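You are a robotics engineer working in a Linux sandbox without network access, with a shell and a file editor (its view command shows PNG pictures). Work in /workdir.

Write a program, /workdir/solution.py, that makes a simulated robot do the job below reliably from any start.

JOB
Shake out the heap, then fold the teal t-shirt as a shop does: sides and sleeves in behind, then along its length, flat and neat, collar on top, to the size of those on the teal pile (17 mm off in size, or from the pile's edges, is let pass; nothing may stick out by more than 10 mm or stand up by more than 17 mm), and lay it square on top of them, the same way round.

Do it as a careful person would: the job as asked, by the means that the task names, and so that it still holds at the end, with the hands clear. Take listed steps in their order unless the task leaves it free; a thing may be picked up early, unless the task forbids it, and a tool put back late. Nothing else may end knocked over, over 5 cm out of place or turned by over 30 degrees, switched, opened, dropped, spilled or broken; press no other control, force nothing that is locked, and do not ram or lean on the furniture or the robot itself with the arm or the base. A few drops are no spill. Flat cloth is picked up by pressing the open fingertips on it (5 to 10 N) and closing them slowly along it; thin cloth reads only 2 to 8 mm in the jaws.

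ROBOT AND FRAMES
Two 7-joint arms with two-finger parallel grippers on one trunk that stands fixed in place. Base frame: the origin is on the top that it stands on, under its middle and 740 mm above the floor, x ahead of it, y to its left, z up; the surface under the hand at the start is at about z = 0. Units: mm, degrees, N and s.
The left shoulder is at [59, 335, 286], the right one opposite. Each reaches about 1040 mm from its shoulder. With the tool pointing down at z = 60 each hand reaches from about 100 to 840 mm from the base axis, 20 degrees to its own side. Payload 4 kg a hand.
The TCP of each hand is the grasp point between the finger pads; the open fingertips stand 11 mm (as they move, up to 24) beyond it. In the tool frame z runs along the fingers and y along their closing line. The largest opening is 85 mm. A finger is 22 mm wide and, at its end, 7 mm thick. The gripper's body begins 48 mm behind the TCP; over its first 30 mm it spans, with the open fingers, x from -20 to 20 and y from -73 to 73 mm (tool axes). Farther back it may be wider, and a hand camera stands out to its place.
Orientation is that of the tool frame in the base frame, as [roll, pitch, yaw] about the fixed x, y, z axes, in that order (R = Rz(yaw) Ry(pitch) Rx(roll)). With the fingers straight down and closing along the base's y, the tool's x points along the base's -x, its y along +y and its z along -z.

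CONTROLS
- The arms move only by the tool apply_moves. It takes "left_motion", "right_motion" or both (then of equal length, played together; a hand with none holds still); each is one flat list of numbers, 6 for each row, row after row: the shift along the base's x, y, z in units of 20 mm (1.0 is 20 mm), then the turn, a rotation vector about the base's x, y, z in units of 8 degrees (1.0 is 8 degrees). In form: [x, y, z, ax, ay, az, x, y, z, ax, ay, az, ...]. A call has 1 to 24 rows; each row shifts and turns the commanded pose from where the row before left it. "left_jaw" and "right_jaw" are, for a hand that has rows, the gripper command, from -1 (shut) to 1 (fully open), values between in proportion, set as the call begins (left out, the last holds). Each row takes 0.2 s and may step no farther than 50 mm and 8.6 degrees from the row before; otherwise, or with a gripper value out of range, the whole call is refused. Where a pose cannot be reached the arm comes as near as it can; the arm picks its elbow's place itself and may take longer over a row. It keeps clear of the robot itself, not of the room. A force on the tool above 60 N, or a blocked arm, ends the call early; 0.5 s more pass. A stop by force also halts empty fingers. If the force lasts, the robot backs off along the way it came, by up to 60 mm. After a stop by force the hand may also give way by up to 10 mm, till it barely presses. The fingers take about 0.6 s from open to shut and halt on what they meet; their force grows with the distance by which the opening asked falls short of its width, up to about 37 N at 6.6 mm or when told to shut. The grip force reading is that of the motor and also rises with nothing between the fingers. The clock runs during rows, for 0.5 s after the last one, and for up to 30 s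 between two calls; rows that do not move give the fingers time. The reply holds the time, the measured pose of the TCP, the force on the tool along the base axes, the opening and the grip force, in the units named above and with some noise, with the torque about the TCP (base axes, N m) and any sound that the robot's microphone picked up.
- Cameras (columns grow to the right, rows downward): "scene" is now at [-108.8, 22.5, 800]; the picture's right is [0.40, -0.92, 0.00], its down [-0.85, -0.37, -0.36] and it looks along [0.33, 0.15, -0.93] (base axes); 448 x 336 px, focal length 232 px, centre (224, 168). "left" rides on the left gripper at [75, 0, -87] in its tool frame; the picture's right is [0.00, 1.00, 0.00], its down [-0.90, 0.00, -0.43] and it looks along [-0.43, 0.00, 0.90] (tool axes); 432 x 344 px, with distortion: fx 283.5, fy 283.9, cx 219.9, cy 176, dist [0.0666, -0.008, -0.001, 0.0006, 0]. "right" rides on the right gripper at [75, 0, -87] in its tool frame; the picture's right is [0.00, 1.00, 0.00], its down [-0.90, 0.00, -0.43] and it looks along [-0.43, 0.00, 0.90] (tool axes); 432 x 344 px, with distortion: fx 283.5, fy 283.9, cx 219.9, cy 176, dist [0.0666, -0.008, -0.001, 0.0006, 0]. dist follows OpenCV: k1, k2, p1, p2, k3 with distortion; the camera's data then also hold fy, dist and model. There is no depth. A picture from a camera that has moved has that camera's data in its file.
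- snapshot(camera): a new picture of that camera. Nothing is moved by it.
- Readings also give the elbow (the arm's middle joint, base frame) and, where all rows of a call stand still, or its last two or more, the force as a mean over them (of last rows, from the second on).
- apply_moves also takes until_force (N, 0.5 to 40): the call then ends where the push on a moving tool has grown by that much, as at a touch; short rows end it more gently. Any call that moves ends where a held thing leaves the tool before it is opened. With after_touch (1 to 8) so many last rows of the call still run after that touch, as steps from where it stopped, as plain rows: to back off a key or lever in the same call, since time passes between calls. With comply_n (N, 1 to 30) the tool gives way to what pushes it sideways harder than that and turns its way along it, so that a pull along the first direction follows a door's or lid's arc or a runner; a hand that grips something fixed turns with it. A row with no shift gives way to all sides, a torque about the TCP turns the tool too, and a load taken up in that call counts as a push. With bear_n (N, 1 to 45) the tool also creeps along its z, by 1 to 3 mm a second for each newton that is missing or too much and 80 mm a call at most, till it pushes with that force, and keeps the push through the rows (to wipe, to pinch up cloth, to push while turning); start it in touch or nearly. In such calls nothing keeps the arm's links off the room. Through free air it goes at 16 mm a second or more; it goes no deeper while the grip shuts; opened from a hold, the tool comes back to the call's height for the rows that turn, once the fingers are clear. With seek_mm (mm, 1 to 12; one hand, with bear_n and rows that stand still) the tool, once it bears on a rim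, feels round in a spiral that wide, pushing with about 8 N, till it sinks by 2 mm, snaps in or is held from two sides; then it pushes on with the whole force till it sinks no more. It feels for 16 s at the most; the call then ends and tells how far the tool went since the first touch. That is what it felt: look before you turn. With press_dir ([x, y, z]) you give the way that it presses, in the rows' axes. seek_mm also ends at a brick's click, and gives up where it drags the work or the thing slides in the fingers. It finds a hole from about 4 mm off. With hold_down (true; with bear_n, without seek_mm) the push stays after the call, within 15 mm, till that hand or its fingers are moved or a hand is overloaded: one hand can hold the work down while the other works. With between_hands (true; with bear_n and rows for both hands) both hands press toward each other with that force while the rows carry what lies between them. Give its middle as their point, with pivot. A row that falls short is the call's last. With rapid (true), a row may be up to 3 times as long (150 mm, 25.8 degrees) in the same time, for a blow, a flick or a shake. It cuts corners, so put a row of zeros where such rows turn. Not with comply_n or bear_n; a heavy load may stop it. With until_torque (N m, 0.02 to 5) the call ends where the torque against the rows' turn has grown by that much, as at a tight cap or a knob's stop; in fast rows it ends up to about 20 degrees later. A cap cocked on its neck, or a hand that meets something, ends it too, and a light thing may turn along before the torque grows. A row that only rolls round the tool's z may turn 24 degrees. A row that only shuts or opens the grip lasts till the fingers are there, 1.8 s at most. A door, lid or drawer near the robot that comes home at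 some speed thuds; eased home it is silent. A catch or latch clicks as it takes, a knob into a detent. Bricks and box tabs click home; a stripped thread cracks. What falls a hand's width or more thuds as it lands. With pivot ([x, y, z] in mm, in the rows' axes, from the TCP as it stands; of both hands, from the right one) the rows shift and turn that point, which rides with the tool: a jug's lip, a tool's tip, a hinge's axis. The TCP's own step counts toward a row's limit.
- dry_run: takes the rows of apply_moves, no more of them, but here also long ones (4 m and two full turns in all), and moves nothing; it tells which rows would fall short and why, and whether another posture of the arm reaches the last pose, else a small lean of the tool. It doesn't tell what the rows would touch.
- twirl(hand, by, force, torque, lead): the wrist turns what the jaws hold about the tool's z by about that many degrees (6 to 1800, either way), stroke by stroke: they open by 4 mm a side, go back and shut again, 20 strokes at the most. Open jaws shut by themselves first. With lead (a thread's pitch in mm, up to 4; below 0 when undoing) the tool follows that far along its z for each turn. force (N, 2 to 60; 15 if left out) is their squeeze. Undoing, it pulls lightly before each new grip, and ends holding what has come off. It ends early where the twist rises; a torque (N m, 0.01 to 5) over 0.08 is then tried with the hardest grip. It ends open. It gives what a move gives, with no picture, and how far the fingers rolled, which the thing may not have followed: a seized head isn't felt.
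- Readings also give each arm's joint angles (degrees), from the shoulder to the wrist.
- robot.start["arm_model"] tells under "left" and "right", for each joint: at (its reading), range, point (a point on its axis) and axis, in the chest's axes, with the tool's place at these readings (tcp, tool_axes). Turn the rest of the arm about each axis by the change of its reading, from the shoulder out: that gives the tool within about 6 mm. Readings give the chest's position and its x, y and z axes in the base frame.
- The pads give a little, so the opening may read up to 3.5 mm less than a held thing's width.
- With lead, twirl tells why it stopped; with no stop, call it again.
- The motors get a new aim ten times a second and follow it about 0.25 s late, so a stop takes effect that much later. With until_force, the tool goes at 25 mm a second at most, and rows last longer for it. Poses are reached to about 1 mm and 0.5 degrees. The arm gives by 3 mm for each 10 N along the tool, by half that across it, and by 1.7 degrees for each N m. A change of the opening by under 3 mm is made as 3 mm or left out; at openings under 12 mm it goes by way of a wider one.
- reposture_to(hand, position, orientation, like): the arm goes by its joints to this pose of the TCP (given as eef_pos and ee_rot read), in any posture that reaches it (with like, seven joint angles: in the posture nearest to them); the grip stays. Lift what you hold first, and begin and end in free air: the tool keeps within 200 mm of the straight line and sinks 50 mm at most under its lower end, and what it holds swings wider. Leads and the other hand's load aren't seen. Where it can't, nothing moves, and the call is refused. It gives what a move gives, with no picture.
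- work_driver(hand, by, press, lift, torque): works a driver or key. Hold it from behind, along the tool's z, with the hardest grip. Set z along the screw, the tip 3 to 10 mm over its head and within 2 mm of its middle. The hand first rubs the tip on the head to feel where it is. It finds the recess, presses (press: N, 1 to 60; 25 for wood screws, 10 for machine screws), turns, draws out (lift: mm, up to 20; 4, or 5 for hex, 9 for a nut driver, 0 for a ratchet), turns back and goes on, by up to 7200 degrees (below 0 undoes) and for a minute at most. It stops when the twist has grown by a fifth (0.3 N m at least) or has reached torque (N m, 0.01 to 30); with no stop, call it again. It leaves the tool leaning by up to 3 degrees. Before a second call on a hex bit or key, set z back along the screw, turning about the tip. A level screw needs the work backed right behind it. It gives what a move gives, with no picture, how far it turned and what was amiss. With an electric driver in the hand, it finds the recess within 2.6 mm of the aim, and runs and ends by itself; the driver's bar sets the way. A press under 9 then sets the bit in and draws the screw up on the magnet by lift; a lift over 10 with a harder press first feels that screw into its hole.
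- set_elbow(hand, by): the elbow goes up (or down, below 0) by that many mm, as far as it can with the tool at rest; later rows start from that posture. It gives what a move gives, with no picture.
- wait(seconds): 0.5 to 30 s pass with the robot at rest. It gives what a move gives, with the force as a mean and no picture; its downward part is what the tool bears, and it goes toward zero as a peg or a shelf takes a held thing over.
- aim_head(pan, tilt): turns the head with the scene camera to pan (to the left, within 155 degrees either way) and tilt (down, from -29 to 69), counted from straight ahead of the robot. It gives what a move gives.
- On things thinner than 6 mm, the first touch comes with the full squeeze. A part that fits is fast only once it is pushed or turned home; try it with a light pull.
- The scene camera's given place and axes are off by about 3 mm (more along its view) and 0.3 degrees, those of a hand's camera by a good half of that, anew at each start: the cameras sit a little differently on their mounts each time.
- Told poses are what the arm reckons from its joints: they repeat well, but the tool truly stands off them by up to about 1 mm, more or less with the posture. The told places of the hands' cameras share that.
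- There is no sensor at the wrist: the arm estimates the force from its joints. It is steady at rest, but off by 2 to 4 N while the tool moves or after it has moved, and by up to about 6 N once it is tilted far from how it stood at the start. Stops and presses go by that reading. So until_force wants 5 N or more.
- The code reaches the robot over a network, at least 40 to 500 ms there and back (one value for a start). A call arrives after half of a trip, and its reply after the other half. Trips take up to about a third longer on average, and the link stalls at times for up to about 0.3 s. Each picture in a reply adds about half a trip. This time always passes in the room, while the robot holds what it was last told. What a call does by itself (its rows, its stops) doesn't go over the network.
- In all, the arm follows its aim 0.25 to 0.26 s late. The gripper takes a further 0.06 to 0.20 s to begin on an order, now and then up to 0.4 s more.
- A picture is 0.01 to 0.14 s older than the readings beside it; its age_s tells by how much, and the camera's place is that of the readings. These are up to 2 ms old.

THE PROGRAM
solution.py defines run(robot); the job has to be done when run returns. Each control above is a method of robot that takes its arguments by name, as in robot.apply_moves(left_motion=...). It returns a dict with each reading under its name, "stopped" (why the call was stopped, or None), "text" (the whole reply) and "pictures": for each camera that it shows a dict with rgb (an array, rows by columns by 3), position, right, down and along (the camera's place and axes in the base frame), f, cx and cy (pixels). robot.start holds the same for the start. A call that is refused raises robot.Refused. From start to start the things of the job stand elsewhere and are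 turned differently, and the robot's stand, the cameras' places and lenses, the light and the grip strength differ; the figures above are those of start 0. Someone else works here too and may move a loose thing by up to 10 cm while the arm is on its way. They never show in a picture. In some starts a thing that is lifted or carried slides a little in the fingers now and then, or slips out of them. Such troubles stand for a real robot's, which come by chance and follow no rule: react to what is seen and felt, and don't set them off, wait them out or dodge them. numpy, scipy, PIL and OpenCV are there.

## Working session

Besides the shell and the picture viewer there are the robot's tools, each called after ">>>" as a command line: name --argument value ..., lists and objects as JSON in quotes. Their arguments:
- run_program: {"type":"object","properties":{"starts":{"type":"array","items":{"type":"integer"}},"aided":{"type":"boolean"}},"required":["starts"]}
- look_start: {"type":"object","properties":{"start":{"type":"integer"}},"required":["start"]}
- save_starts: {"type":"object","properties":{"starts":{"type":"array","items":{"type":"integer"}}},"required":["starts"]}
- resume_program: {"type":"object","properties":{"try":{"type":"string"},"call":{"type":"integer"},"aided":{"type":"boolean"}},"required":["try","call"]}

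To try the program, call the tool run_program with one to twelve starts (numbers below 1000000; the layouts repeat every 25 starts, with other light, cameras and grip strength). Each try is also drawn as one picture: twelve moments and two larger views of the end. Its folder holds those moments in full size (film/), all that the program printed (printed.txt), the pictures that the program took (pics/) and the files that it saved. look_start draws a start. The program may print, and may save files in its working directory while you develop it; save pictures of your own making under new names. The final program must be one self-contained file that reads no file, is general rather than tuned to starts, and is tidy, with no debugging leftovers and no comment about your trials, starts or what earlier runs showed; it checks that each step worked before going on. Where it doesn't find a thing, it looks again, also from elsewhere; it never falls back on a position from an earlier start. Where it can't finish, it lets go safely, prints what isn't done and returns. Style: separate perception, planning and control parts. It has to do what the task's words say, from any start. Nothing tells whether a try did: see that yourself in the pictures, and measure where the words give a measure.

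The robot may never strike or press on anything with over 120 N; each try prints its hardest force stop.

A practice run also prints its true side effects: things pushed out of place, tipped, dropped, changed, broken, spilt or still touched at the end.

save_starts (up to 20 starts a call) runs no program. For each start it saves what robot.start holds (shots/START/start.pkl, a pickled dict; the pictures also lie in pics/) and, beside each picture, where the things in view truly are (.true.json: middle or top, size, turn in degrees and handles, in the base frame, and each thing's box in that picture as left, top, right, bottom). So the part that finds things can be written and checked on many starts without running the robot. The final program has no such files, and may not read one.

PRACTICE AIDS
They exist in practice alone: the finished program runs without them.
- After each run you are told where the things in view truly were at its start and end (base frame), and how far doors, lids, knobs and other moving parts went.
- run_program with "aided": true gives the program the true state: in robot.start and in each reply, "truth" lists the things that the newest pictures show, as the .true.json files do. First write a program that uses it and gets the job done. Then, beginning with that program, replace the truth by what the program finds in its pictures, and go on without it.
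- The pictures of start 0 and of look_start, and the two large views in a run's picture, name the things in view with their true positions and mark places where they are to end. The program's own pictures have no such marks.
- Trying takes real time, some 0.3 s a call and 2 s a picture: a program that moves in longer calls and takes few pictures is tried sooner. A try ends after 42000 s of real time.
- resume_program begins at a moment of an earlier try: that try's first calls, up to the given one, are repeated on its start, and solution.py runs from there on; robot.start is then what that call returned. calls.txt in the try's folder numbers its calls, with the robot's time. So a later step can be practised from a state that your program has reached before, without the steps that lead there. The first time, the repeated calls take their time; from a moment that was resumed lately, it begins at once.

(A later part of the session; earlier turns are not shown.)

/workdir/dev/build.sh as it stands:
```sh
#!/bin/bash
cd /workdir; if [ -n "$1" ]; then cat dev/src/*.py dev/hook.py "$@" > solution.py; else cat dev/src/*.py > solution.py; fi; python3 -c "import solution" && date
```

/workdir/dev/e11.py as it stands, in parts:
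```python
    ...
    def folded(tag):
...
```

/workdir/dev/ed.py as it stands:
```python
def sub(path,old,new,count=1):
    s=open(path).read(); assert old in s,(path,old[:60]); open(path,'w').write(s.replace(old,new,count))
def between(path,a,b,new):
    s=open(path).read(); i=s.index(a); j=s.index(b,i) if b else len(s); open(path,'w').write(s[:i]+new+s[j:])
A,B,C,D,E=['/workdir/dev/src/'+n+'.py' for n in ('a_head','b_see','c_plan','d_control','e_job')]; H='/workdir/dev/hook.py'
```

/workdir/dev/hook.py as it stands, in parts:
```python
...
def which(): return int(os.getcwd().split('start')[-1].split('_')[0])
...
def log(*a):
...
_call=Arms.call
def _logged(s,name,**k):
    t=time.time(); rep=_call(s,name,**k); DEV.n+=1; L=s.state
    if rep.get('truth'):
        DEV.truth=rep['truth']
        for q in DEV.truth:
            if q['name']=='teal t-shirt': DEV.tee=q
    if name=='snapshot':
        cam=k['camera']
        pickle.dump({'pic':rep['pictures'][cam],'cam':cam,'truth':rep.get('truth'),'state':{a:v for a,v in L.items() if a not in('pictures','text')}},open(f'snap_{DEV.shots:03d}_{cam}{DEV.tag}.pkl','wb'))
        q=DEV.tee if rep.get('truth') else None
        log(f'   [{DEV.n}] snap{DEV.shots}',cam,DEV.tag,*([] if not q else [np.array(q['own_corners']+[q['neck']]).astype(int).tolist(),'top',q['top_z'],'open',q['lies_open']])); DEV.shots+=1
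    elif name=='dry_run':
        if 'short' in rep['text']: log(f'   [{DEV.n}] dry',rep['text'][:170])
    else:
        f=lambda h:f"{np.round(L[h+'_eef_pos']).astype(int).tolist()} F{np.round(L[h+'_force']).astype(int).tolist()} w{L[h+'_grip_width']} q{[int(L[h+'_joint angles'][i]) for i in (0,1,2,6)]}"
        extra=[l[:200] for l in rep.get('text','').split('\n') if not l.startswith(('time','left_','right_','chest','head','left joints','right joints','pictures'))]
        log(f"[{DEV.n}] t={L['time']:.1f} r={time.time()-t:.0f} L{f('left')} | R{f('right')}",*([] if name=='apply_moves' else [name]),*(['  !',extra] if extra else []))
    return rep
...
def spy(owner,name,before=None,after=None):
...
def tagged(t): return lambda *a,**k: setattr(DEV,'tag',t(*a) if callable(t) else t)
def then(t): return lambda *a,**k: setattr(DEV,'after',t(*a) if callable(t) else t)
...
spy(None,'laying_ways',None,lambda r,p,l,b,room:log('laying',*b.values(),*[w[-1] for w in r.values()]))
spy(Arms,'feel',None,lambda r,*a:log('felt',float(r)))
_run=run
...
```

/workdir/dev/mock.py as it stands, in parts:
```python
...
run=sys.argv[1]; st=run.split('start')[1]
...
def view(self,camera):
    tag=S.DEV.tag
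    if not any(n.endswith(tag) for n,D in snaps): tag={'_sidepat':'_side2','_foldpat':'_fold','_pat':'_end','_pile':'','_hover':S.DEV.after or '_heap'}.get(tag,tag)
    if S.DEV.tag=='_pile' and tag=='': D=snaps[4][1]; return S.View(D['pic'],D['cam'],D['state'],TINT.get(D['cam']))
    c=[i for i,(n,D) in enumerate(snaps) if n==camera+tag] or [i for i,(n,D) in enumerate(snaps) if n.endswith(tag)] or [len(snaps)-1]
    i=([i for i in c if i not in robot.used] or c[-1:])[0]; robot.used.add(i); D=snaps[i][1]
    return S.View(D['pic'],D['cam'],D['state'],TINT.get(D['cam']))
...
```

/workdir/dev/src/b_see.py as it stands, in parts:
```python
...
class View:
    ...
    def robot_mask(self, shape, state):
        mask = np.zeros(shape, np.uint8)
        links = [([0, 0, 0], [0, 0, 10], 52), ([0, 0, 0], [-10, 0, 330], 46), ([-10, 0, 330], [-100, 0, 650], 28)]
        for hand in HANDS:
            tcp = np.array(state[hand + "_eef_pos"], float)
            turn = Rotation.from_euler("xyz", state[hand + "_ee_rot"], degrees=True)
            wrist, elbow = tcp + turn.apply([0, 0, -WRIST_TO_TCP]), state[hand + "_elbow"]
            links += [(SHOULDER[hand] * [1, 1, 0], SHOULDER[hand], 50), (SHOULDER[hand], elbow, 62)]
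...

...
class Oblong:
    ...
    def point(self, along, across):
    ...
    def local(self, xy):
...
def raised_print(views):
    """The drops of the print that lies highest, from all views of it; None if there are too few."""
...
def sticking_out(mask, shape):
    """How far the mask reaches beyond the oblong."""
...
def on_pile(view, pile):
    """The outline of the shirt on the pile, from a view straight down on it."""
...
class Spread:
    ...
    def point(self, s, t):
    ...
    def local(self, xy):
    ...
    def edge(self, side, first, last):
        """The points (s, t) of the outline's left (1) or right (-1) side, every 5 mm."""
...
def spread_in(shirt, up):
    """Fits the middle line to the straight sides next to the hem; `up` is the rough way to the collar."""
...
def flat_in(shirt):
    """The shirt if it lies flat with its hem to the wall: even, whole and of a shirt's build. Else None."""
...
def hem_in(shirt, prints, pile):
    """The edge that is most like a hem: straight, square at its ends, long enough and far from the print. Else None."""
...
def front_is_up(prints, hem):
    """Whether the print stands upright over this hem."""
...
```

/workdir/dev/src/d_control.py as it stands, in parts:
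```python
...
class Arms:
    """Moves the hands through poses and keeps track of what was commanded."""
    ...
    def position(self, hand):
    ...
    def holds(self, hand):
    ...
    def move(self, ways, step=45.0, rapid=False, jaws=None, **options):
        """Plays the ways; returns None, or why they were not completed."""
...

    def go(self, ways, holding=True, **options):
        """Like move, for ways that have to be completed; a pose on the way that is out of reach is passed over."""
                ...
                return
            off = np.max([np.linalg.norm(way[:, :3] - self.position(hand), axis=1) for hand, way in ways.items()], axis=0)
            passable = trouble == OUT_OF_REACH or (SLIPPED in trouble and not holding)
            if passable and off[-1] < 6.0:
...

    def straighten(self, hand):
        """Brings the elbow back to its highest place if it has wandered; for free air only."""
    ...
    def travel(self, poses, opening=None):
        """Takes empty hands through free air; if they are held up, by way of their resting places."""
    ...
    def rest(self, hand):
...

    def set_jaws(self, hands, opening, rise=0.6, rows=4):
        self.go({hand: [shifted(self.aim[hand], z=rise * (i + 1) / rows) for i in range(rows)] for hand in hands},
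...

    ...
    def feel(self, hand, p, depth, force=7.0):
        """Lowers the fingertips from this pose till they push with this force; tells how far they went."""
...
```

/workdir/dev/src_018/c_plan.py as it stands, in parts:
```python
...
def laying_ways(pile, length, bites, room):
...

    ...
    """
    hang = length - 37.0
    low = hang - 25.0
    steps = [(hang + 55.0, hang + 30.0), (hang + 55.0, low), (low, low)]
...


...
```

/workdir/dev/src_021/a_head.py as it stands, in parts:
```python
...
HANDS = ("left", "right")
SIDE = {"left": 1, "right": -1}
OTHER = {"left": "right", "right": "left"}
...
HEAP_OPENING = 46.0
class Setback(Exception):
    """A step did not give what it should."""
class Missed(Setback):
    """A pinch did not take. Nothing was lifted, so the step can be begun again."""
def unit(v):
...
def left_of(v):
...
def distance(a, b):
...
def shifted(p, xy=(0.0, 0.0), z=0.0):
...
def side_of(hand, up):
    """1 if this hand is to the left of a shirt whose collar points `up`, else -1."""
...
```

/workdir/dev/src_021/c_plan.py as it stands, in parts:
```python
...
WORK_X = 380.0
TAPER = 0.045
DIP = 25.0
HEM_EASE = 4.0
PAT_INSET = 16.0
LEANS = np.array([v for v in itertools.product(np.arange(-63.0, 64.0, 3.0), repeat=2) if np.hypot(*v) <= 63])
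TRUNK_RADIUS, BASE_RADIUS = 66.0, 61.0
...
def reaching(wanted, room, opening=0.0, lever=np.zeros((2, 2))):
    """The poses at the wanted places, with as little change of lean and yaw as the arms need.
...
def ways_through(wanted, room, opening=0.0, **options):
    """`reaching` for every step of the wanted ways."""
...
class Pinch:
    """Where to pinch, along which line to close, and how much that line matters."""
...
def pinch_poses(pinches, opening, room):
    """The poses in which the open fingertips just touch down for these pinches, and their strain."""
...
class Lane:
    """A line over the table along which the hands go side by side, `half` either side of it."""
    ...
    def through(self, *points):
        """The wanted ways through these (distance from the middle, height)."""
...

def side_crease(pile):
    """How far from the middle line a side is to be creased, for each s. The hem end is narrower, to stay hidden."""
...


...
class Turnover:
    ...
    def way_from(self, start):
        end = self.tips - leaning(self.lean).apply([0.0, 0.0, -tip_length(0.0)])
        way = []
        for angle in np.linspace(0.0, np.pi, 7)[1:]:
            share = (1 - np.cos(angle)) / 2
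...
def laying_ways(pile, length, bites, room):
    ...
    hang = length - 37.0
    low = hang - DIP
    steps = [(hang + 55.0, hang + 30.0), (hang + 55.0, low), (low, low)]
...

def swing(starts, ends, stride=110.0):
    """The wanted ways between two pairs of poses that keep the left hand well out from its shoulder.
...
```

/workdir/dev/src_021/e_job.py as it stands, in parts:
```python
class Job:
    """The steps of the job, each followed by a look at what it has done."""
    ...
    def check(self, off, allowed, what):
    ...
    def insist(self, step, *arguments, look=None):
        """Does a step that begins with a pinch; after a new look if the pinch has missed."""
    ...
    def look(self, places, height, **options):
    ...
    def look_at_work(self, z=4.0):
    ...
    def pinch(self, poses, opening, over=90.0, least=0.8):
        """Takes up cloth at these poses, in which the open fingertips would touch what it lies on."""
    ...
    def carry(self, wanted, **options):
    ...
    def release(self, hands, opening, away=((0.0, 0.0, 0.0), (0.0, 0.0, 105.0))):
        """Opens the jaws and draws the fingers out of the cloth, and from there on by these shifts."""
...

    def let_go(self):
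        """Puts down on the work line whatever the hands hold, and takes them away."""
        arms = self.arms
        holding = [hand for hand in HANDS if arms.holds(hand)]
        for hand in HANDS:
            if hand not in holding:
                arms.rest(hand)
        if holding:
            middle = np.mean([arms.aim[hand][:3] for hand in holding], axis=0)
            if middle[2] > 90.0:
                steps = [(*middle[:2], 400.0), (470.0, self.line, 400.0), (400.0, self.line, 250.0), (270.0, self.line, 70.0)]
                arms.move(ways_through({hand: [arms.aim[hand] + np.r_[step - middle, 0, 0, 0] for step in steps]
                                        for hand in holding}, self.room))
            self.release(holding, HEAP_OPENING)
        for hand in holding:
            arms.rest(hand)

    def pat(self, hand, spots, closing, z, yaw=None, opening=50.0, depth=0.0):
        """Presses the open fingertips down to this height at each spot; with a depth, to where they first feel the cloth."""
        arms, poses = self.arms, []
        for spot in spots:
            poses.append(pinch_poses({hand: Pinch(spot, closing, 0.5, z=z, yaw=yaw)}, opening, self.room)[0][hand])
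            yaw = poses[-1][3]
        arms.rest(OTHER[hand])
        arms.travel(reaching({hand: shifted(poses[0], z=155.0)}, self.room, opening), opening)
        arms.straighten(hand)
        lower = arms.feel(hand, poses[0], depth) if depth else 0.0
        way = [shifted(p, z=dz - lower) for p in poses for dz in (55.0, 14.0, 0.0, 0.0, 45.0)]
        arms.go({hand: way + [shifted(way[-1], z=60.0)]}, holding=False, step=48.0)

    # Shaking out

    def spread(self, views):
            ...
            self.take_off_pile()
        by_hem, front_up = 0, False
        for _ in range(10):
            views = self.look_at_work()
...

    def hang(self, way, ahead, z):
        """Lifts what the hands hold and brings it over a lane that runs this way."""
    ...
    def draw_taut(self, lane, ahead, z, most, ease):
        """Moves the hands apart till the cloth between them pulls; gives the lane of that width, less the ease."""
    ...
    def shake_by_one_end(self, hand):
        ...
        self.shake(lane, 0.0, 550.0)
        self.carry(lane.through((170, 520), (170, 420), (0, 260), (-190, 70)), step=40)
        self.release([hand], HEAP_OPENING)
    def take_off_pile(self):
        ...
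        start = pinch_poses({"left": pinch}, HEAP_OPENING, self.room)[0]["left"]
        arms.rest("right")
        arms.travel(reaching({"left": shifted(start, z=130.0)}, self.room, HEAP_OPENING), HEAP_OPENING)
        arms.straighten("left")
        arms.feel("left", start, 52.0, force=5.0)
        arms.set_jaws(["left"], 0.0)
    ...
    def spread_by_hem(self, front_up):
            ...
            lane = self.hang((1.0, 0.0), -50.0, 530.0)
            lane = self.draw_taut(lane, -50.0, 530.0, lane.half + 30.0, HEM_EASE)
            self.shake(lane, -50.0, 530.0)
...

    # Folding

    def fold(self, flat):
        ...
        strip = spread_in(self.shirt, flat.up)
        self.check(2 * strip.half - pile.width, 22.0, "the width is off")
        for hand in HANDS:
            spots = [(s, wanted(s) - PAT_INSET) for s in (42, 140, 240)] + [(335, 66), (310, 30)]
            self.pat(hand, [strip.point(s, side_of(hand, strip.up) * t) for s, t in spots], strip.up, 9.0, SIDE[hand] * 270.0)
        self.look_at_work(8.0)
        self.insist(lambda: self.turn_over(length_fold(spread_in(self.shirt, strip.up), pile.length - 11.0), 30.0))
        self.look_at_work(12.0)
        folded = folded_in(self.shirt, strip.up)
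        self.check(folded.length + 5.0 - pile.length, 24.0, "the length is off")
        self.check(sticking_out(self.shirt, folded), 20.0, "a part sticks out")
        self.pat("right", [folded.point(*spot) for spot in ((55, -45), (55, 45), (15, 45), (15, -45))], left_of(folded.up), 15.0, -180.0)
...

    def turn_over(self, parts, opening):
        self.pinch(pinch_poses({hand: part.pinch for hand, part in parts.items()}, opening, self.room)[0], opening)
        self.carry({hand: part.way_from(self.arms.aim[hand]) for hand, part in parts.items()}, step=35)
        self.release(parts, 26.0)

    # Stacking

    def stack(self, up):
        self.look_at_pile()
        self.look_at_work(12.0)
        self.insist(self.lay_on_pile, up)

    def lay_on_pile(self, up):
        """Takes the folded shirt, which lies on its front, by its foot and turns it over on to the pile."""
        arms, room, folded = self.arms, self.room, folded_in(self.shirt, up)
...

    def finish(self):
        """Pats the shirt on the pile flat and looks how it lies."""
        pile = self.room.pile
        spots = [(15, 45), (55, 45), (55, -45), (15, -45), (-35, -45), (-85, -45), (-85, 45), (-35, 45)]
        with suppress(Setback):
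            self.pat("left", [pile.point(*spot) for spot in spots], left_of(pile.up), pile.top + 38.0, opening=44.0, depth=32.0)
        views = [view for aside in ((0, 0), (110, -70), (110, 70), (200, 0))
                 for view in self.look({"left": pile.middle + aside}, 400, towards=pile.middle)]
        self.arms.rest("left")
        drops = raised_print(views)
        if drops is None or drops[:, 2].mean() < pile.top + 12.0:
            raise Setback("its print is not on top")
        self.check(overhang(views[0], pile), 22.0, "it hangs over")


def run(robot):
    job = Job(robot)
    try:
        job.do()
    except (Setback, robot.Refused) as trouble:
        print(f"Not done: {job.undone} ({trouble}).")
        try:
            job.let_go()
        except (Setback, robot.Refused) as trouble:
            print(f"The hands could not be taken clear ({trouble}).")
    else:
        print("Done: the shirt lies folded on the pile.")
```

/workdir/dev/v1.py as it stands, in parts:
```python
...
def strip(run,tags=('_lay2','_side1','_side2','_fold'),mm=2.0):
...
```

```bash
cd /workdir; cat > /tmp/p.py <<'E'
exec(open('/workdir/dev/ed.py').read())
sub(C,'''TAPER = 0.045
DIP = 25.0
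HEM_EASE = 4.0
PAT_INSET = 16.0
''','''TAPER = 0.035
''')
sub(C,'low = hang - DIP','low = hang - 25.0')
sub(C,'''def side_crease(pile):''','''def lane_between(poses):
    """The lane in the middle of which the hands stand."""
    left, right = poses["left"][:2], poses["right"][:2]
    return Lane((left + right) / 2, -left_of(unit(left - right)), distance(left, right) / 2, {hand: p[3] for hand, p in poses.items()})


def pleat_pinches(flat):
    """Pinches at a shoulder and at the hem, between which a pull runs through the shirt's middle."""
    aside = 70.0 * side_of("left", flat.up)
    return {"left": Pinch(flat.point(flat.length - 52.0, aside), flat.up, 0.3), "right": Pinch(flat.point(22.0, -aside), flat.up, 0.3)}


def side_crease(pile):''')
sub(C,'''def swing(starts''','''def squared(p, pile, along, head, foot):
    """Where a hand that presses on the shirt on the pile has to go to undo this misfit."""
    turn = (head - foot) / 120.0
    s, t = pile.local(p[:2])
    shift = (turn * t - along) * pile.up - ((head + foot) / 2 + turn * s) * left_of(pile.up)
    return p + 1.25 * np.r_[shift, 0.0, -np.degrees(turn), 0.0, 0.0]


def swing(starts''')
sub(D,'''    def go(self, ways, holding=True''','''    def off(self, ways):
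        """How far the hands are from each step of their ways."""
        return np.max([np.linalg.norm(np.array(way)[:, :3] - self.position(hand), axis=1) for hand, way in ways.items()], axis=0)

    def go(self, ways, holding=True''')
sub(D,'''            off = np.max([np.linalg.norm(way[:, :3] - self.position(hand), axis=1) for hand, way in ways.items()], axis=0)
''','''            off = self.off(ways)
''')
sub(C,'''        way = []
        for angle in np.linspace(0.0, np.pi, 7)[1:]:''','''        way = []
        for angle in np.linspace(0.0, np.pi, 7):''')
between(E,'    def let_go(self):','    # Shaking out','''    def let_go(self):
        """Puts down on the work line whatever the hands hold, and takes them away."""
        arms = self.arms
        shut = [hand for hand in HANDS if arms.jaws.get(hand) == 0.0]
        if shut:
            middle = np.mean([arms.aim[hand][:3] for hand in shut], axis=0)
            if middle[2] > 90.0 and any(map(arms.holds, shut)):
                steps = [(*middle[:2], 400.0), (500.0, self.line, 400.0), (480.0, self.line, 330.0), (270.0, self.line, 70.0)]
                with suppress(Setback):
                    arms.go(ways_through({hand: [arms.aim[hand] + np.r_[step - middle, 0, 0, 0] for step in steps] for hand in shut},
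                                         self.room))
            self.release(shut, HEAP_OPENING)
        arms.rest_both()

    def approach(self, hand, p, opening):
        """Brings one hand over this pose, with the other out of its way."""
        self.arms.rest(OTHER[hand])
        self.arms.travel(reaching({hand: shifted(p, z=150.0)}, self.room, opening), opening)
        self.arms.straighten(hand)

    def pat(self, hand, spots, closing, z, yaw=None, opening=50.0, depth=0.0):
        """Presses the open fingertips down to this height at each spot; with a depth, to where they first feel the cloth."""
        arms, poses = self.arms, []
        for spot in spots:
            poses.append(pinch_poses({hand: Pinch(spot, closing, 0.5, z=z, yaw=yaw)}, opening, self.room)[0][hand])
            yaw = poses[-1][3]
        self.approach(hand, poses[0], opening)
        lower = arms.feel(hand, poses[0], depth) if depth else 0.0
        way = [shifted(p, z=dz - lower) for p in poses for dz in (55.0, 14.0, 0.0, 0.0, 45.0)]
        arms.go({hand: way + [shifted(way[-1], z=60.0)]}, holding=False, step=48.0)

''')
sub(D,'''            for hand in HANDS:
                self.rest(hand)
            for hand, p in poses.items():''','''            self.rest_both()
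            for hand, p in poses.items():''')
sub(D,'''    def set_jaws(''','''    def rest_both(self):
        """The hand that reaches farther over to the other side goes first."""
        for hand in sorted(HANDS, key=lambda hand: SIDE[hand] * self.aim[hand][1]):
            self.rest(hand)

    def set_jaws(''')
between(E,'        by_hem, front_up = 0, False\n        for _ in range(10)','    def hang(','''        by_hem, pulls, front_up = 0, 0, False
        for _ in range(12):
            views = self.look_at_work()
            flat = None if self.prints else flat_in(self.shirt)
            if flat and (pulls == 2 or ridge_in(views, flat) < 0.05):
                return flat
            if flat:
                self.insist(self.pull_out_pleat, flat.up)
                self.look_at_work()
                by_hem, pulls = 0, pulls + 1
            hem = hem_in(self.shirt, self.prints, self.room.pile)
            if hem and (by_hem < 3 or front_up):
                front_up = self.insist(self.spread_by_hem, front_up or front_is_up(self.prints, hem))
                by_hem += 1
            else:
                self.insist(self.open_heap)
                by_hem, front_up = 0, False
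        raise Setback("the shirt does not come to lie flat")

''')
sub(E,'lane.through((170, 520), (170, 420), (0, 260), (-190, 70))','lane.through((200, 520), (200, 440), (0, 270), (-220, 70))')
sub(E,'''        arms.rest("right")
        arms.travel(reaching({"left": shifted(start, z=130.0)}, self.room, HEAP_OPENING), HEAP_OPENING)
        arms.straighten("left")
''','''        self.approach("left", start, HEAP_OPENING)
''')
sub(E,'lane.half + 30.0, HEM_EASE)','lane.half + 30.0, 3.0)')
sub(E,'''    # Folding
''','''    def pull_out_pleat(self, up):
        self.pinch(pinch_poses(pleat_pinches(spread_in(self.shirt, up)), 30.0, self.room)[0], 30.0)
        lane = lane_between(self.arms.aim)
        self.carry(lane.through((0.0, 90.0)))
        self.carry(self.draw_taut(lane, 0.0, 90.0, lane.half + 45.0, 6.0).through((0.0, 34.0)))
        self.release(HANDS, 36.0)

    # Folding
''')
sub(E,'''        self.check(2 * strip.half - pile.width, 22.0, "the width is off")
''','''        left, right = [strip.edge(side, strip.length - 210.0, strip.length - 55.0)[:, 1] for side in (1, -1)]
        self.check(abs(left - right - pile.width - 3.0).max(), 17.0, "the width is off")
''')
sub(E,'wanted(s) - PAT_INSET','wanted(s) - 10.0')
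sub(E,'pile.length - 11.0','pile.length - 9.0')
sub(E,'''        self.check(folded.length + 5.0 - pile.length, 24.0, "the length is off")
        self.check(sticking_out(self.shirt, folded), 20.0, "a part sticks out")''','''        self.check(folded.length + 2.0 - pile.length, 15.0, "the length is off")
        self.check(sticking_out(self.shirt, folded), 12.0, "a part sticks out")''')
between(E,'    def turn_over(self','    # Stacking','''    def turn_over(self, parts, opening):
        """If a hand loses the flap on the way, the other takes it back."""
        arms = self.arms
        self.pinch(pinch_poses({hand: part.pinch for hand, part in parts.items()}, opening, self.room)[0], opening)
        ways = ways_through({hand: part.way_from(arms.aim[hand]) for hand, part in parts.items()}, self.room)
        try:
            arms.go(ways, step=35)
        except Setback as trouble:
            arms.move({hand: way[arms.off(ways).argmin()::-1] for hand, way in ways.items()}, step=35)
            self.release(parts, opening)
            raise Missed(trouble)
        self.release(parts, 26.0)

''')
between(E,'    def finish(self):','def run(robot)','''    def finish(self):
        """Pats the shirt on the pile flat, squares it up and looks how it lies."""
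        pile = self.room.pile
        spots = [(15, 45), (55, 45), (55, -45), (15, -45), (-35, -45), (-85, -45), (-85, 45), (-35, 45)]
        with suppress(Setback):
            self.pat("left", [pile.point(*spot) for spot in spots], left_of(pile.up), pile.top + 38.0, opening=44.0, depth=32.0)
        views = [view for aside in ((110, -70), (200, 0), (110, 70), (0, 0))
                 for view in self.look({"left": pile.middle + aside}, 400, towards=pile.middle)]
        drops = raised_print(views)
        if drops is None or drops[:, 2].mean() < pile.top + 12.0:
            raise Setback("its print is not on top")
        shirt = on_pile(views[-1], pile)
        for _ in range(3):
            off = misfit(shirt, pile)
            if max(map(abs, off)) < 5.0:
                break
            self.slide(*off)
            shirt = on_pile(self.look({"left": pile.middle}, 400, towards=pile.middle)[0], pile)
        self.check(sticking_out(shirt, pile), 19.0, "it hangs over")
        self.arms.rest_both()

    def slide(self, along, head, foot):
        """Presses on the shirt on the pile and slides it back by this misfit."""
        arms, pile = self.arms, self.room.pile
        spot = Pinch(pile.point(25.0 if abs(head) > abs(foot) else -25.0, 0.0), pile.up, 0.5, z=pile.top + 42.0)
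        start = pinch_poses({"left": spot}, 80.0, self.room)[0]["left"]
        self.approach("left", start, 80.0)
        arms.feel("left", start, 36.0, force=6.0)
        end = squared(arms.aim["left"], pile, along, head, foot)
        arms.move({"left": [end, end]}, step=5.0)
        arms.go({"left": shifted(arms.aim["left"], z=90.0)}, holding=False)


''')
sub(H,"spy(Arms,'feel'","spy(None,'misfit',None,lambda r,*a:log('misfit',*r))\nspy(Job,'slide',None,tagged('_slid'))\nspy(Job,'pull_out_pleat',lambda *a:log('PULL'),then('_lay3'))\nspy(Job,'turn_over')\nspy(Job,'spread')\nspy(Arms,'feel'")
sub(H,'''def _logged(s,name,**k):
''','''T0=time.time(); CAP=1e9
def _logged(s,name,**k):
    if time.time()-T0>CAP: raise TimeoutError('cap')
''')
E
python3 /tmp/p.py; cat > dev/e22.py <<'E'
CAP=3.1*3600
def drop_in(job,method,hands,nth_go,share,nth_call=1):
    """opens these hands part way through the nth carrying move of a method"""
    f=getattr(Job,method); n={'call':0}
    def g(j,*a,**k):
        n['call']+=1
        if n['call']!=nth_call: return f(j,*a,**k)
        go=Arms.go; n['go']=0
        def bad(s,ways,**o):
            if all(s.holds(h) for h in HANDS) and o.get('holding',True) and 'jaws' not in o:
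                n['go']+=1
                if n['go']==nth_go:
                    Arms.go=go; log('FORCED DROP',method,hands)
                    go(s,{h:w[:max(1,int(len(w)*share))] for h,w in ways.items()},**o)
                    s.set_jaws(hands,45.,rise=0.1,rows=3); s.set_jaws(hands,0.,rise=0.1,rows=2); raise Setback('forced: left the tool')
            return go(s,ways,**o)
        Arms.go=bad
        try: return f(j,*a,**k)
        finally: Arms.go=go
    setattr(Job,method,g)
def fail_once(what):
    f=Job.check; n=[0]
    def g(j,off,allowed,w):
        f(j,off,allowed,w)
        if w==what and not n[0]: n[0]=1; log('FORCED FAIL',w); raise Setback('forced '+w)
    Job.check=g
def main(robot):
    global misfit,ridge_in
    s=which()
    if s in (61,39,88,76): fail_once('it hangs over')
    if s==82:
        r=ridge_in; c=[0]
        def ridge_in(*a):
            c[0]+=1; return r(*a)+(c[0]==1)
    if s==62: drop_in(None,'turn_over',['left'],1,.45,2); drop_in(None,'turn_over',['right'],1,.3,4)
    if s==75: drop_in(None,'open_heap',['left'],1,1.)
    if s==78: drop_in(None,'spread_by_hem',['right'],1,1.)
    if s==77: drop_in(None,'spread_by_hem',['left','right'],1,1.)
    if s==80: fail_once('the width is off')
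    if s==83: fail_once('the length is off')
    if s==85: drop_in(None,'lay_on_pile',['right'],1,.8)
    m=misfit; k=[0]
    def misfit(*a):
        off=m(*a); k[0]+=1
        if k[0]==1 and max(map(abs,off))<5: log('FORCED SLIDE'); return (0.,9.*(-1)**s,2.*(-1)**s)
        return off
    _run(robot)
E
dev/build.sh dev/e22.py; sed -i "s/'_pat':'_end',/'_pat':'_end','_slid':'_pat','_lay3':'_lay2','_lay0':'_lay1',/" dev/mock.py; python3 dev/mock.py 021_start61 | cut -c1-200
```

```text
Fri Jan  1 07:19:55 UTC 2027
Beginning again: the width is off by 18 mm.
Beginning again: the width is off by 18 mm.
failed **k)
              ~~~~~^^^^^^^^^^
TypeError: <lambda>() got an unexpected keyword argument 'force'

cpu 17 sim 648
onpile [284.0, 341.4] -20.8 179.5 219.5 55.76
pile [284.0, 341.4] -20.8 179.5 219.5 55.76 wall 646.0 line -5.0
pinched [189.2, 119.3, 21.8, 227.9, 2.0, 2.2] [302.7, -28.9, 21.3, -141.8, -0.0, -0.0] [5.0, 5.0]
span 182.7 468.0
hem 276.32 5.24
hem 276.32 5.24
pinched [430.0, 142.6, 23.3, 275.2, 0.0, -0.0] [452.3, -100.7, 23.3, -264.8, -0.0, 0.0] [5.0, 5.0]
span 240.32 294.32
flat [570.4, -8.8] 177.48 406.57 158.23
ridge 83.87
PULL
pinched [219.2, 76.8, 23.2, 87.5, 0.0, 0.0] [545.3, -77.8, 23.2, -92.5, -0.0, -0.0] [5.0, 5.0]
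span 360.86 438.86
hem 303.79 0.87
hem 303.79 0.87
pinched [553.3, 140.2, 23.3, 270.9, 0.0, -0.0] [557.5, -131.6, 23.3, -269.1, -0.0, 0.0] [5.0, 5.0]
span 267.79 321.79
flat [568.0, 7.0] 180.0 401.97 159.0
ridge 101.16
PULL
pinched [218.0, 77.0, 23.2, 90.0, 0.0, 0.0] [546.0, -63.0, 23.2, -90.0, -0.0, -0.0] [5.0, 5.0]
span 356.6 434.6
hem 303.79 0.87
hem 303.79 0.87
MOVED
SETBACK in pinch : the shirt has been moved
SETBACK in spread_by_hem : the shirt has been moved
hem 303.79 0.87
pinched [553.3, 140.2, 23.3, 270.9, 0.0, -0.0] [557.5, -131.6, 23.3, -269.1, -0.0, 0.0] [5.0, 5.0]
span 267.79 321.79
flat [568.0, 7.0] 180.0 401.97 159.0
MOVED
SETBACK in pinch : the shirt has been moved
SETBACK in turn_over : the shirt has been moved
SETBACK in fold_side : the shirt has been moved
pinched [297.6, 188.1, 23.5, 220.0, 2.3, 1.9] [548.0, 148.0, 23.0, -0.0, 0.0, -0.0] [5.0, 5.0]
check the first side's crease is off -7.62
MOVED
SETBACK in pinch : the shirt has been moved
SETBACK in turn_over : the shirt has been moved
SETBACK in fold_side : the shirt has been moved
pinched [553.3, -121.6, 23.0, 2.1, 0.0, 0.0] [285.2, -166.1, 23.0, -177.9, -0.0, -0.0] [5.0, 5.0]
check the width is off 17.91
SETBACK in check : the width is off by 18 mm
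LETGO
MOVED
SETBACK in pinch : the shirt has been moved
SETBACK in open_heap : the shirt has been moved
pinched [187.3, 118.4, 21.8, 223.3, 2.2, 2.1] [302.7, -32.8, 21.3, -147.3, -0.0, -0.0] [5.0, 5.0]
span 186.16 468.0
hem 276.32 5.24
hem 276.32 5.24
MOVED
SETBACK in pinch : the shirt has been moved
SETBACK in spread_by_hem : the shirt has been moved
hem 276.32 5.24
pinched [430.0, 142.6, 23.3, 275.2, 0.0, -0.0] [452.3, -100.7, 23.3, -264.8, -0.0, 0.0] [5.0, 5.0]
span 240.32 294.32
flat [568.0, 7.0] 180.0 401.97 159.0
ridge 101.16
PULL
MOVED
SETBACK in pinch : the shirt has been moved
SETBACK in pull_out_pleat : the shirt has been moved
PULL
pinched [218.0, 77.0, 23.2, 90.0, 0.0, 0.0] [546.0, -63.0, 23.2, -90.0, -0.0, -0.0] [5.0, 5.0]
span 356.6 434.6
hem 303.79 0.87
hem 303.79 0.87
MOVED
SETBACK in pinch : the shirt has been moved
SETBACK in spread_by_hem : the shirt has been moved
hem 303.79 0.87
pinched [553.3, 140.2, 23.3, 270.9, 0.0, -0.0] [557.5, -131.6, 23.3, -269.1, -0.0, 0.0] [5.0, 5.0]
span 267.79 321.79
flat [568.0, 7.0] 180.0 401.97 159.0
ridge 101.16
PULL
MOVED
SETBACK in pinch : the shirt has been moved
SETBACK in pull_out_pleat : the shirt has been moved
PULL
pinched [218.0, 77.0, 23.2, 90.0, 0.0, 0.0] [546.0, -63.0, 23.2, -90.0, -0.0, -0.0] [5.0, 5.0]
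span 356.6 434.6
hem 303.79 0.87
hem 303.79 0.87
MOVED
SETBACK in pinch : the shirt has been moved
SETBACK in spread_by_hem : the shirt has been moved
hem 303.79 0.87
pinched [553.3, 140.2, 23.3, 270.9, 0.0, -0.0] [557.5, -131.6, 23.3, -269.1, -0.0, 0.0] [5.0, 5.0]
span 267.79 321.79
flat [568.0, 7.0] 180.0 401.97 159.0
MOVED
SETBACK in pinch : the shirt has been moved
SETBACK in turn_over : the shirt has been moved
SETBACK in fold_side : the shirt has been moved
pinched [297.6, 188.1, 23.5, 220.0, 2.3, 1.9] [548.0, 148.0, 23.0, -0.0, 0.0, -0.0] [5.0, 5.0]
check the first side's crease is off -7.62
MOVED
SETBACK in pinch : the shirt has been moved
SETBACK in turn_over : the shirt has been moved
SETBACK in fold_side : the shirt has been moved
pinched [553.3, -121.6, 23.0, 2.1, 0.0, 0.0] [285.2, -166.1, 23.0, -177.9, -0.0, -0.0] [5.0, 5.0]
check the width is off 17.91
SETBACK in check : the width is off by 18 mm
LETGO
MOVED
SETBACK in pinch : the shirt has been moved
SETBACK in open_heap : the shirt has been moved
pinched [187.3, 118.4, 21.8, 223.3, 2.2, 2.1] [302.7, -32.8, 21.3, -147.3, -0.0, -0.0] [5.0, 5.0]
span 186.16 468.0
hem 276.32 5.24
hem 276.32 5.24
MOVED
SETBACK in pinch : the shirt has been moved
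SETBACK in spread_by_hem : the shirt has been moved
hem 276.32 5.24
pinched [430.0, 142.6, 23.3, 275.2, 0.0, -0.0] [452.3, -100.7, 23.3, -264.8, -0.0, 0.0] [5.0, 5.0]
span 240.32 294.32
flat [568.0, 7.0] 180.0 401.97 159.0
ridge 101.16
PULL
MOVED
SETBACK in pinch : the shirt has been moved
SETBACK in pull_out_pleat : the shirt has been moved
PULL
pinched [218.0, 77.0, 23.2, 90.0, 0.0, 0.0] [546.0, -63.0, 23.2, -90.0, -0.0, -0.0] [5.0, 5.0]
span 356.6 434.6
hem 303.79 0.87
hem 303.79 0.87
MOVED
SETBACK in pinch : the shirt has been moved
SETBACK in spread_by_hem : the shirt has been moved
hem 303.79 0.87
pinched [553.3, 140.2, 23.3, 270.9, 0.0, -0.0] [557.5, -131.6, 23.3, -269.1, -0.0, 0.0] [5.0, 5.0]
span 267.79 321.79
flat [568.0, 7.0] 180.0 401.97 159.0
ridge 101.16
PULL
MOVED
SETBACK in pinch : the shirt has been moved
SETBACK in pull_out_pleat : the shirt has been moved
PULL
pinched [218.0, 77.0, 23.2, 90.0, 0.0, 0.0] [546.0, -63.0, 23.2, -90.0, -0.0, -0.0] [5.0, 5.0]
span 356.6 434.6
hem 303.79 0.87
hem 303.79 0.87
MOVED
SETBACK in pinch : the shirt has been moved
SETBACK in spread_by_hem : the shirt has been moved
hem 303.79 0.87
pinched [553.3, 140.2, 23.3, 270.9, 0.0, -0.0] [557.5, -131.6, 23.3, -269.1, -0.0, 0.0] [5.0, 5.0]
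span 267.79 321.79
flat [568.0, 7.0] 180.0 401.97 159.0
MOVED
SETBACK in pinch : the shirt has been moved
SETBACK in turn_over : the shirt has been moved
SETBACK in fold_side : the shirt has been moved
pinched [297.6, 188.1, 23.5, 220.0, 2.3, 1.9] [548.0, 148.0, 23.0, -0.0, 0.0, -0.0] [5.0, 5.0]
check the first side's crease is off -7.62
MOVED
SETBACK in pinch : the shirt has been moved
SETBACK in turn_over : the shirt has been moved
SETBACK in fold_side : the shirt has been moved
pinched [553.3, -121.6, 23.0, 2.1, 0.0, 0.0] [285.2, -166.1, 23.0, -177.9, -0.0, -0.0] [5.0, 5.0]
check the width is off 17.91
strip [580.7, 12.6] -176.84 407.59 85.24
MOVED
SETBACK in pinch : the shirt has been moved
SETBACK in turn_over : the shirt has been moved
strip [392.9, 5.1] -175.99 213.27 88.97
pinched [375.1, 58.9, 23.7, 274.0, 0.2, -3.0] [382.8, -50.8, 23.7, -266.0, -0.2, 3.0] [5.0, 5.0]
folded [290.2, -3.1] -175.2 178.0 206.5 20.0
check the length is off -11.0
check a part sticks out 7.05
onpile [284.0, 341.4] -20.2 178.5 220.0 55.76
pile2 [284.0, 341.4] -20.2 178.5 220.0 55.76
folded [289.9, -2.7] -174.5 179.0 208.0 20.0
laying [-76.0, 65.5] [-75.0, -57.5] [236.0, 431.7, 107.8, 249.8, -3.0, -9.0] [194.0, 308.9, 107.8, -110.2, 3.0, 15.0]
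pinched [375.2, 71.3, 20.6, 275.5, 0.0, -0.0] [386.6, -57.7, 23.3, -84.5, -2.3, 23.9] [5.0, 5.0]
felt 32.0
misfit 13.94 -12.21 -5.0
Traceback (most recent call last):
  File "/workdir/solution.py", line 1641, in run
    try: (main if 'main' in globals() else _run)(robot)
         ~~~~~~~~~~~~~~~~~~~~~~~~~~~~~~~~~~~~~~~^^^^^^^
  File "/workdir/solution.py", line 1689, in main
    _run(robot)
    ~~~~^^^^^^^
  File "/workdir/solution.py", line 1558, in run
    job.do()
    ~~~~~~^^
  File "/workdir/solution.py", line 1170, in do
    return self.finish()
           ~~~~~~~~~~~^^
  File "/workdir/solution.py", line 1602, in g
    try: r=f(*a,**k)
           ~^^^^^^^^
  File "/workdir/solution.py", line 1538, in finish
    self.slide(*off)
    ~~~~~~~~~~^^^^^^
  File "/workdir/solution.py", line 1602, in g
    try: r=f(*a,**k)
           ~^^^^^^^^
  File "/workdir/solution.py", line 1549, in slide
    arms.feel("left", start, 36.0, force=6.0)
    ~~~~~~~~~^^^^^^^^^^^^^^^^^^^^^^^^^^^^^^^^
  File "/workdir/solution.py", line 1604, in g
    if after: after(r,*a,**k)
              ~~~~~^^^^^^^^^^
TypeError: <lambda>() got an unexpected keyword argument 'force'
```

```bash
cd /workdir; ls dev dev/src; wc -l dev/src/*; cat dev/hook.py; cat dev/e22.py
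```

```text
dev:
build.sh
e0.py
e1.py
e10.py
e11.py
e12.py
e13.py
e14.py
e2.py
e20.py
e21.py
e22.py
e3.py
e4.py
e5.py
e6.py
e7.py
e8.py
e9.py
ed.py
geo.py
hook.py
lg.sh
lib.py
mock.py
piles.pkl
show.py
src
src_010
src_014
src_018
src_021
tl.py
tops.py
truepiles.pkl
v1.py
v2.py
v3.py
v4.py
v5.py
v6.py
v7.py
w1.py
w2.py
w3.py
w4.py
w5.py
w6.py
w7.py

dev/src:
a_head.py
b_see.py
c_plan.py
d_control.py
e_job.py
   91 dev/src/a_head.py
  509 dev/src/b_see.py
  352 dev/src/c_plan.py
  189 dev/src/d_control.py
  425 dev/src/e_job.py
 1566 total


# ---- development hooks ----
import os, sys, time, pickle, traceback
def which(): return int(os.getcwd().split('start')[-1].split('_')[0])
class DEV: n=0; shots=0; truth=[]; tee=None; log=None; pile=None; tag=''; after=''; count={}
def log(*a):
    if DEV.log is None: DEV.log=open('log.txt','a',buffering=1)
    print(*[np.round(x,1).tolist() if isinstance(x,np.ndarray) else round(float(x),2) if isinstance(x,float) else x for x in a],file=DEV.log)
_call=Arms.call
T0=time.time(); CAP=1e9
def _logged(s,name,**k):
    if time.time()-T0>CAP: raise TimeoutError('cap')
    t=time.time(); rep=_call(s,name,**k); DEV.n+=1; L=s.state
    if rep.get('truth'):
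        DEV.truth=rep['truth']
        for q in DEV.truth:
            if q['name']=='teal t-shirt': DEV.tee=q
    if name=='snapshot':
        cam=k['camera']
        pickle.dump({'pic':rep['pictures'][cam],'cam':cam,'truth':rep.get('truth'),'state':{a:v for a,v in L.items() if a not in('pictures','text')}},open(f'snap_{DEV.shots:03d}_{cam}{DEV.tag}.pkl','wb'))
        q=DEV.tee if rep.get('truth') else None
        log(f'   [{DEV.n}] snap{DEV.shots}',cam,DEV.tag,*([] if not q else [np.array(q['own_corners']+[q['neck']]).astype(int).tolist(),'top',q['top_z'],'open',q['lies_open']])); DEV.shots+=1
    elif name=='dry_run':
        if 'short' in rep['text']: log(f'   [{DEV.n}] dry',rep['text'][:170])
    else:
        f=lambda h:f"{np.round(L[h+'_eef_pos']).astype(int).tolist()} F{np.round(L[h+'_force']).astype(int).tolist()} w{L[h+'_grip_width']} q{[int(L[h+'_joint angles'][i]) for i in (0,1,2,6)]}"
        extra=[l[:200] for l in rep.get('text','').split('\n') if not l.startswith(('time','left_','right_','chest','head','left joints','right joints','pictures'))]
        log(f"[{DEV.n}] t={L['time']:.1f} r={time.time()-t:.0f} L{f('left')} | R{f('right')}",*([] if name=='apply_moves' else [name]),*(['  !',extra] if extra else []))
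    return rep
Arms.call=_logged
def spy(owner,name,before=None,after=None):
    f=getattr(owner,name) if owner else globals()[name]
    def g(*a,**k):
        if before: before(*a,**k)
        try: r=f(*a,**k)
        except Setback as e: log('SETBACK in',name,':',str(e)); raise
        if after: after(r,*a,**k)
        return r
    setattr(owner,name,g) if owner else globals().__setitem__(name,g)
def tagged(t): return lambda *a,**k: setattr(DEV,'tag',t(*a) if callable(t) else t)
def then(t): return lambda *a,**k: setattr(DEV,'after',t(*a) if callable(t) else t)
obl=lambda p:(p.middle,round(bearing(p.up),1),float(p.width),float(p.length),float(p.top))
spy(Job,'survey',None,lambda r,j:log('pile',*obl(j.room.pile),'wall',j.room.wall,'line',j.line))
spy(Job,'find_heap',tagged('_heap'))
spy(Job,'look_at_work',tagged(lambda *a:DEV.after))
spy(Job,'look_at_pile',tagged('_pile'),lambda r,j:log('pile2',*obl(j.room.pile)))
spy(Job,'pinch',tagged('_hover'),lambda r,j,poses,*a,**k:log('pinched',*poses.values(),[j.arms.width(h) for h in poses]))
spy(Job,'open_heap',None,then('_lay1'))
spy(Job,'spread_by_hem',None,then('_lay2'))
spy(Job,'draw_taut',None,lambda r,j,lane,*a:log('span',2*lane.half,2*r.half))
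spy(Job,'fold_side',None,then(lambda r,j,f,h,c:'_side1' if h=='left' else '_side2'))
spy(None,'length_fold',lambda s,l:log('strip',s.hem,bearing(s.up),s.length,s.half),then('_fold'))
spy(Job,'pat',None,lambda *a,**k:setattr(DEV,'after',{'_side2':'_sidepat','_fold':'_foldpat'}.get(DEV.after,DEV.after)))
spy(Job,'finish',tagged('_pat'))
spy(Job,'let_go',lambda j:log('LETGO'))
spy(Job,'check',lambda j,off,allowed,what:log('check',what,float(off)))
spy(None,'flat_in',None,lambda f,s:log('flat',*([f.hem,bearing(f.up),f.length,f.half] if f else ['no',area_of(s)])))
spy(None,'hem_in',None,lambda h,*a:log('hem',*([distance(h.left,h.right),bearing(h.out)] if h else ['no'])))
spy(None,'ridge_in',None,lambda r,*a:log('ridge',1000*r))
spy(Job,'take_off_pile',lambda j:log('TAKEOFF'),then('_lay0'))
spy(Job,'shake_by_one_end',lambda j,h:log('BYONE',h))
spy(None,'folded_in',None,lambda o,*a:log('folded',*obl(o)))
spy(None,'pile_in',None,lambda o,*a:log('onpile',*obl(o)))
spy(None,'has_moved',None,lambda r,*a:r and log('MOVED'))
spy(None,'laying_ways',None,lambda r,p,l,b,room:log('laying',*b.values(),*[w[-1] for w in r.values()]))
spy(None,'misfit',None,lambda r,*a:log('misfit',*r))
spy(Job,'slide',None,tagged('_slid'))
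spy(Job,'pull_out_pleat',lambda *a:log('PULL'),then('_lay3'))
spy(Job,'turn_over')
spy(Job,'spread')
spy(Arms,'feel',None,lambda r,*a:log('felt',float(r)))
_run=run
def run(robot):
    try: (main if 'main' in globals() else _run)(robot)
    except Exception: log(traceback.format_exc()); print('failed',traceback.format_exc()[-100:])
CAP=3.1*3600
def drop_in(job,method,hands,nth_go,share,nth_call=1):
    """opens these hands part way through the nth carrying move of a method"""
    f=getattr(Job,method); n={'call':0}
    def g(j,*a,**k):
        n['call']+=1
        if n['call']!=nth_call: return f(j,*a,**k)
        go=Arms.go; n['go']=0
        def bad(s,ways,**o):
            if all(s.holds(h) for h in HANDS) and o.get('holding',True) and 'jaws' not in o:
                n['go']+=1
                if n['go']==nth_go:
                    Arms.go=go; log('FORCED DROP',method,hands)
                    go(s,{h:w[:max(1,int(len(w)*share))] for h,w in ways.items()},**o)
                    s.set_jaws(hands,45.,rise=0.1,rows=3); s.set_jaws(hands,0.,rise=0.1,rows=2); raise Setback('forced: left the tool')
            return go(s,ways,**o)
        Arms.go=bad
        try: return f(j,*a,**k)
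        finally: Arms.go=go
    setattr(Job,method,g)
def fail_once(what):
    f=Job.check; n=[0]
    def g(j,off,allowed,w):
        f(j,off,allowed,w)
        if w==what and not n[0]: n[0]=1; log('FORCED FAIL',w); raise Setback('forced '+w)
    Job.check=g
def main(robot):
    global misfit,ridge_in
    s=which()
    if s in (61,39,88,76): fail_once('it hangs over')
    if s==82:
        r=ridge_in; c=[0]
        def ridge_in(*a):
            c[0]+=1; return r(*a)+(c[0]==1)
    if s==62: drop_in(None,'turn_over',['left'],1,.45,2); drop_in(None,'turn_over',['right'],1,.3,4)
    if s==75: drop_in(None,'open_heap',['left'],1,1.)
    if s==78: drop_in(None,'spread_by_hem',['right'],1,1.)
    if s==77: drop_in(None,'spread_by_hem',['left','right'],1,1.)
    if s==80: fail_once('the width is off')
    if s==83: fail_once('the length is off')
    if s==85: drop_in(None,'lay_on_pile',['right'],1,.8)
    m=misfit; k=[0]
    def misfit(*a):
        off=m(*a); k[0]+=1
        if k[0]==1 and max(map(abs,off))<5: log('FORCED SLIDE'); return (0.,9.*(-1)**s,2.*(-1)**s)
        return off
    _run(robot)
```

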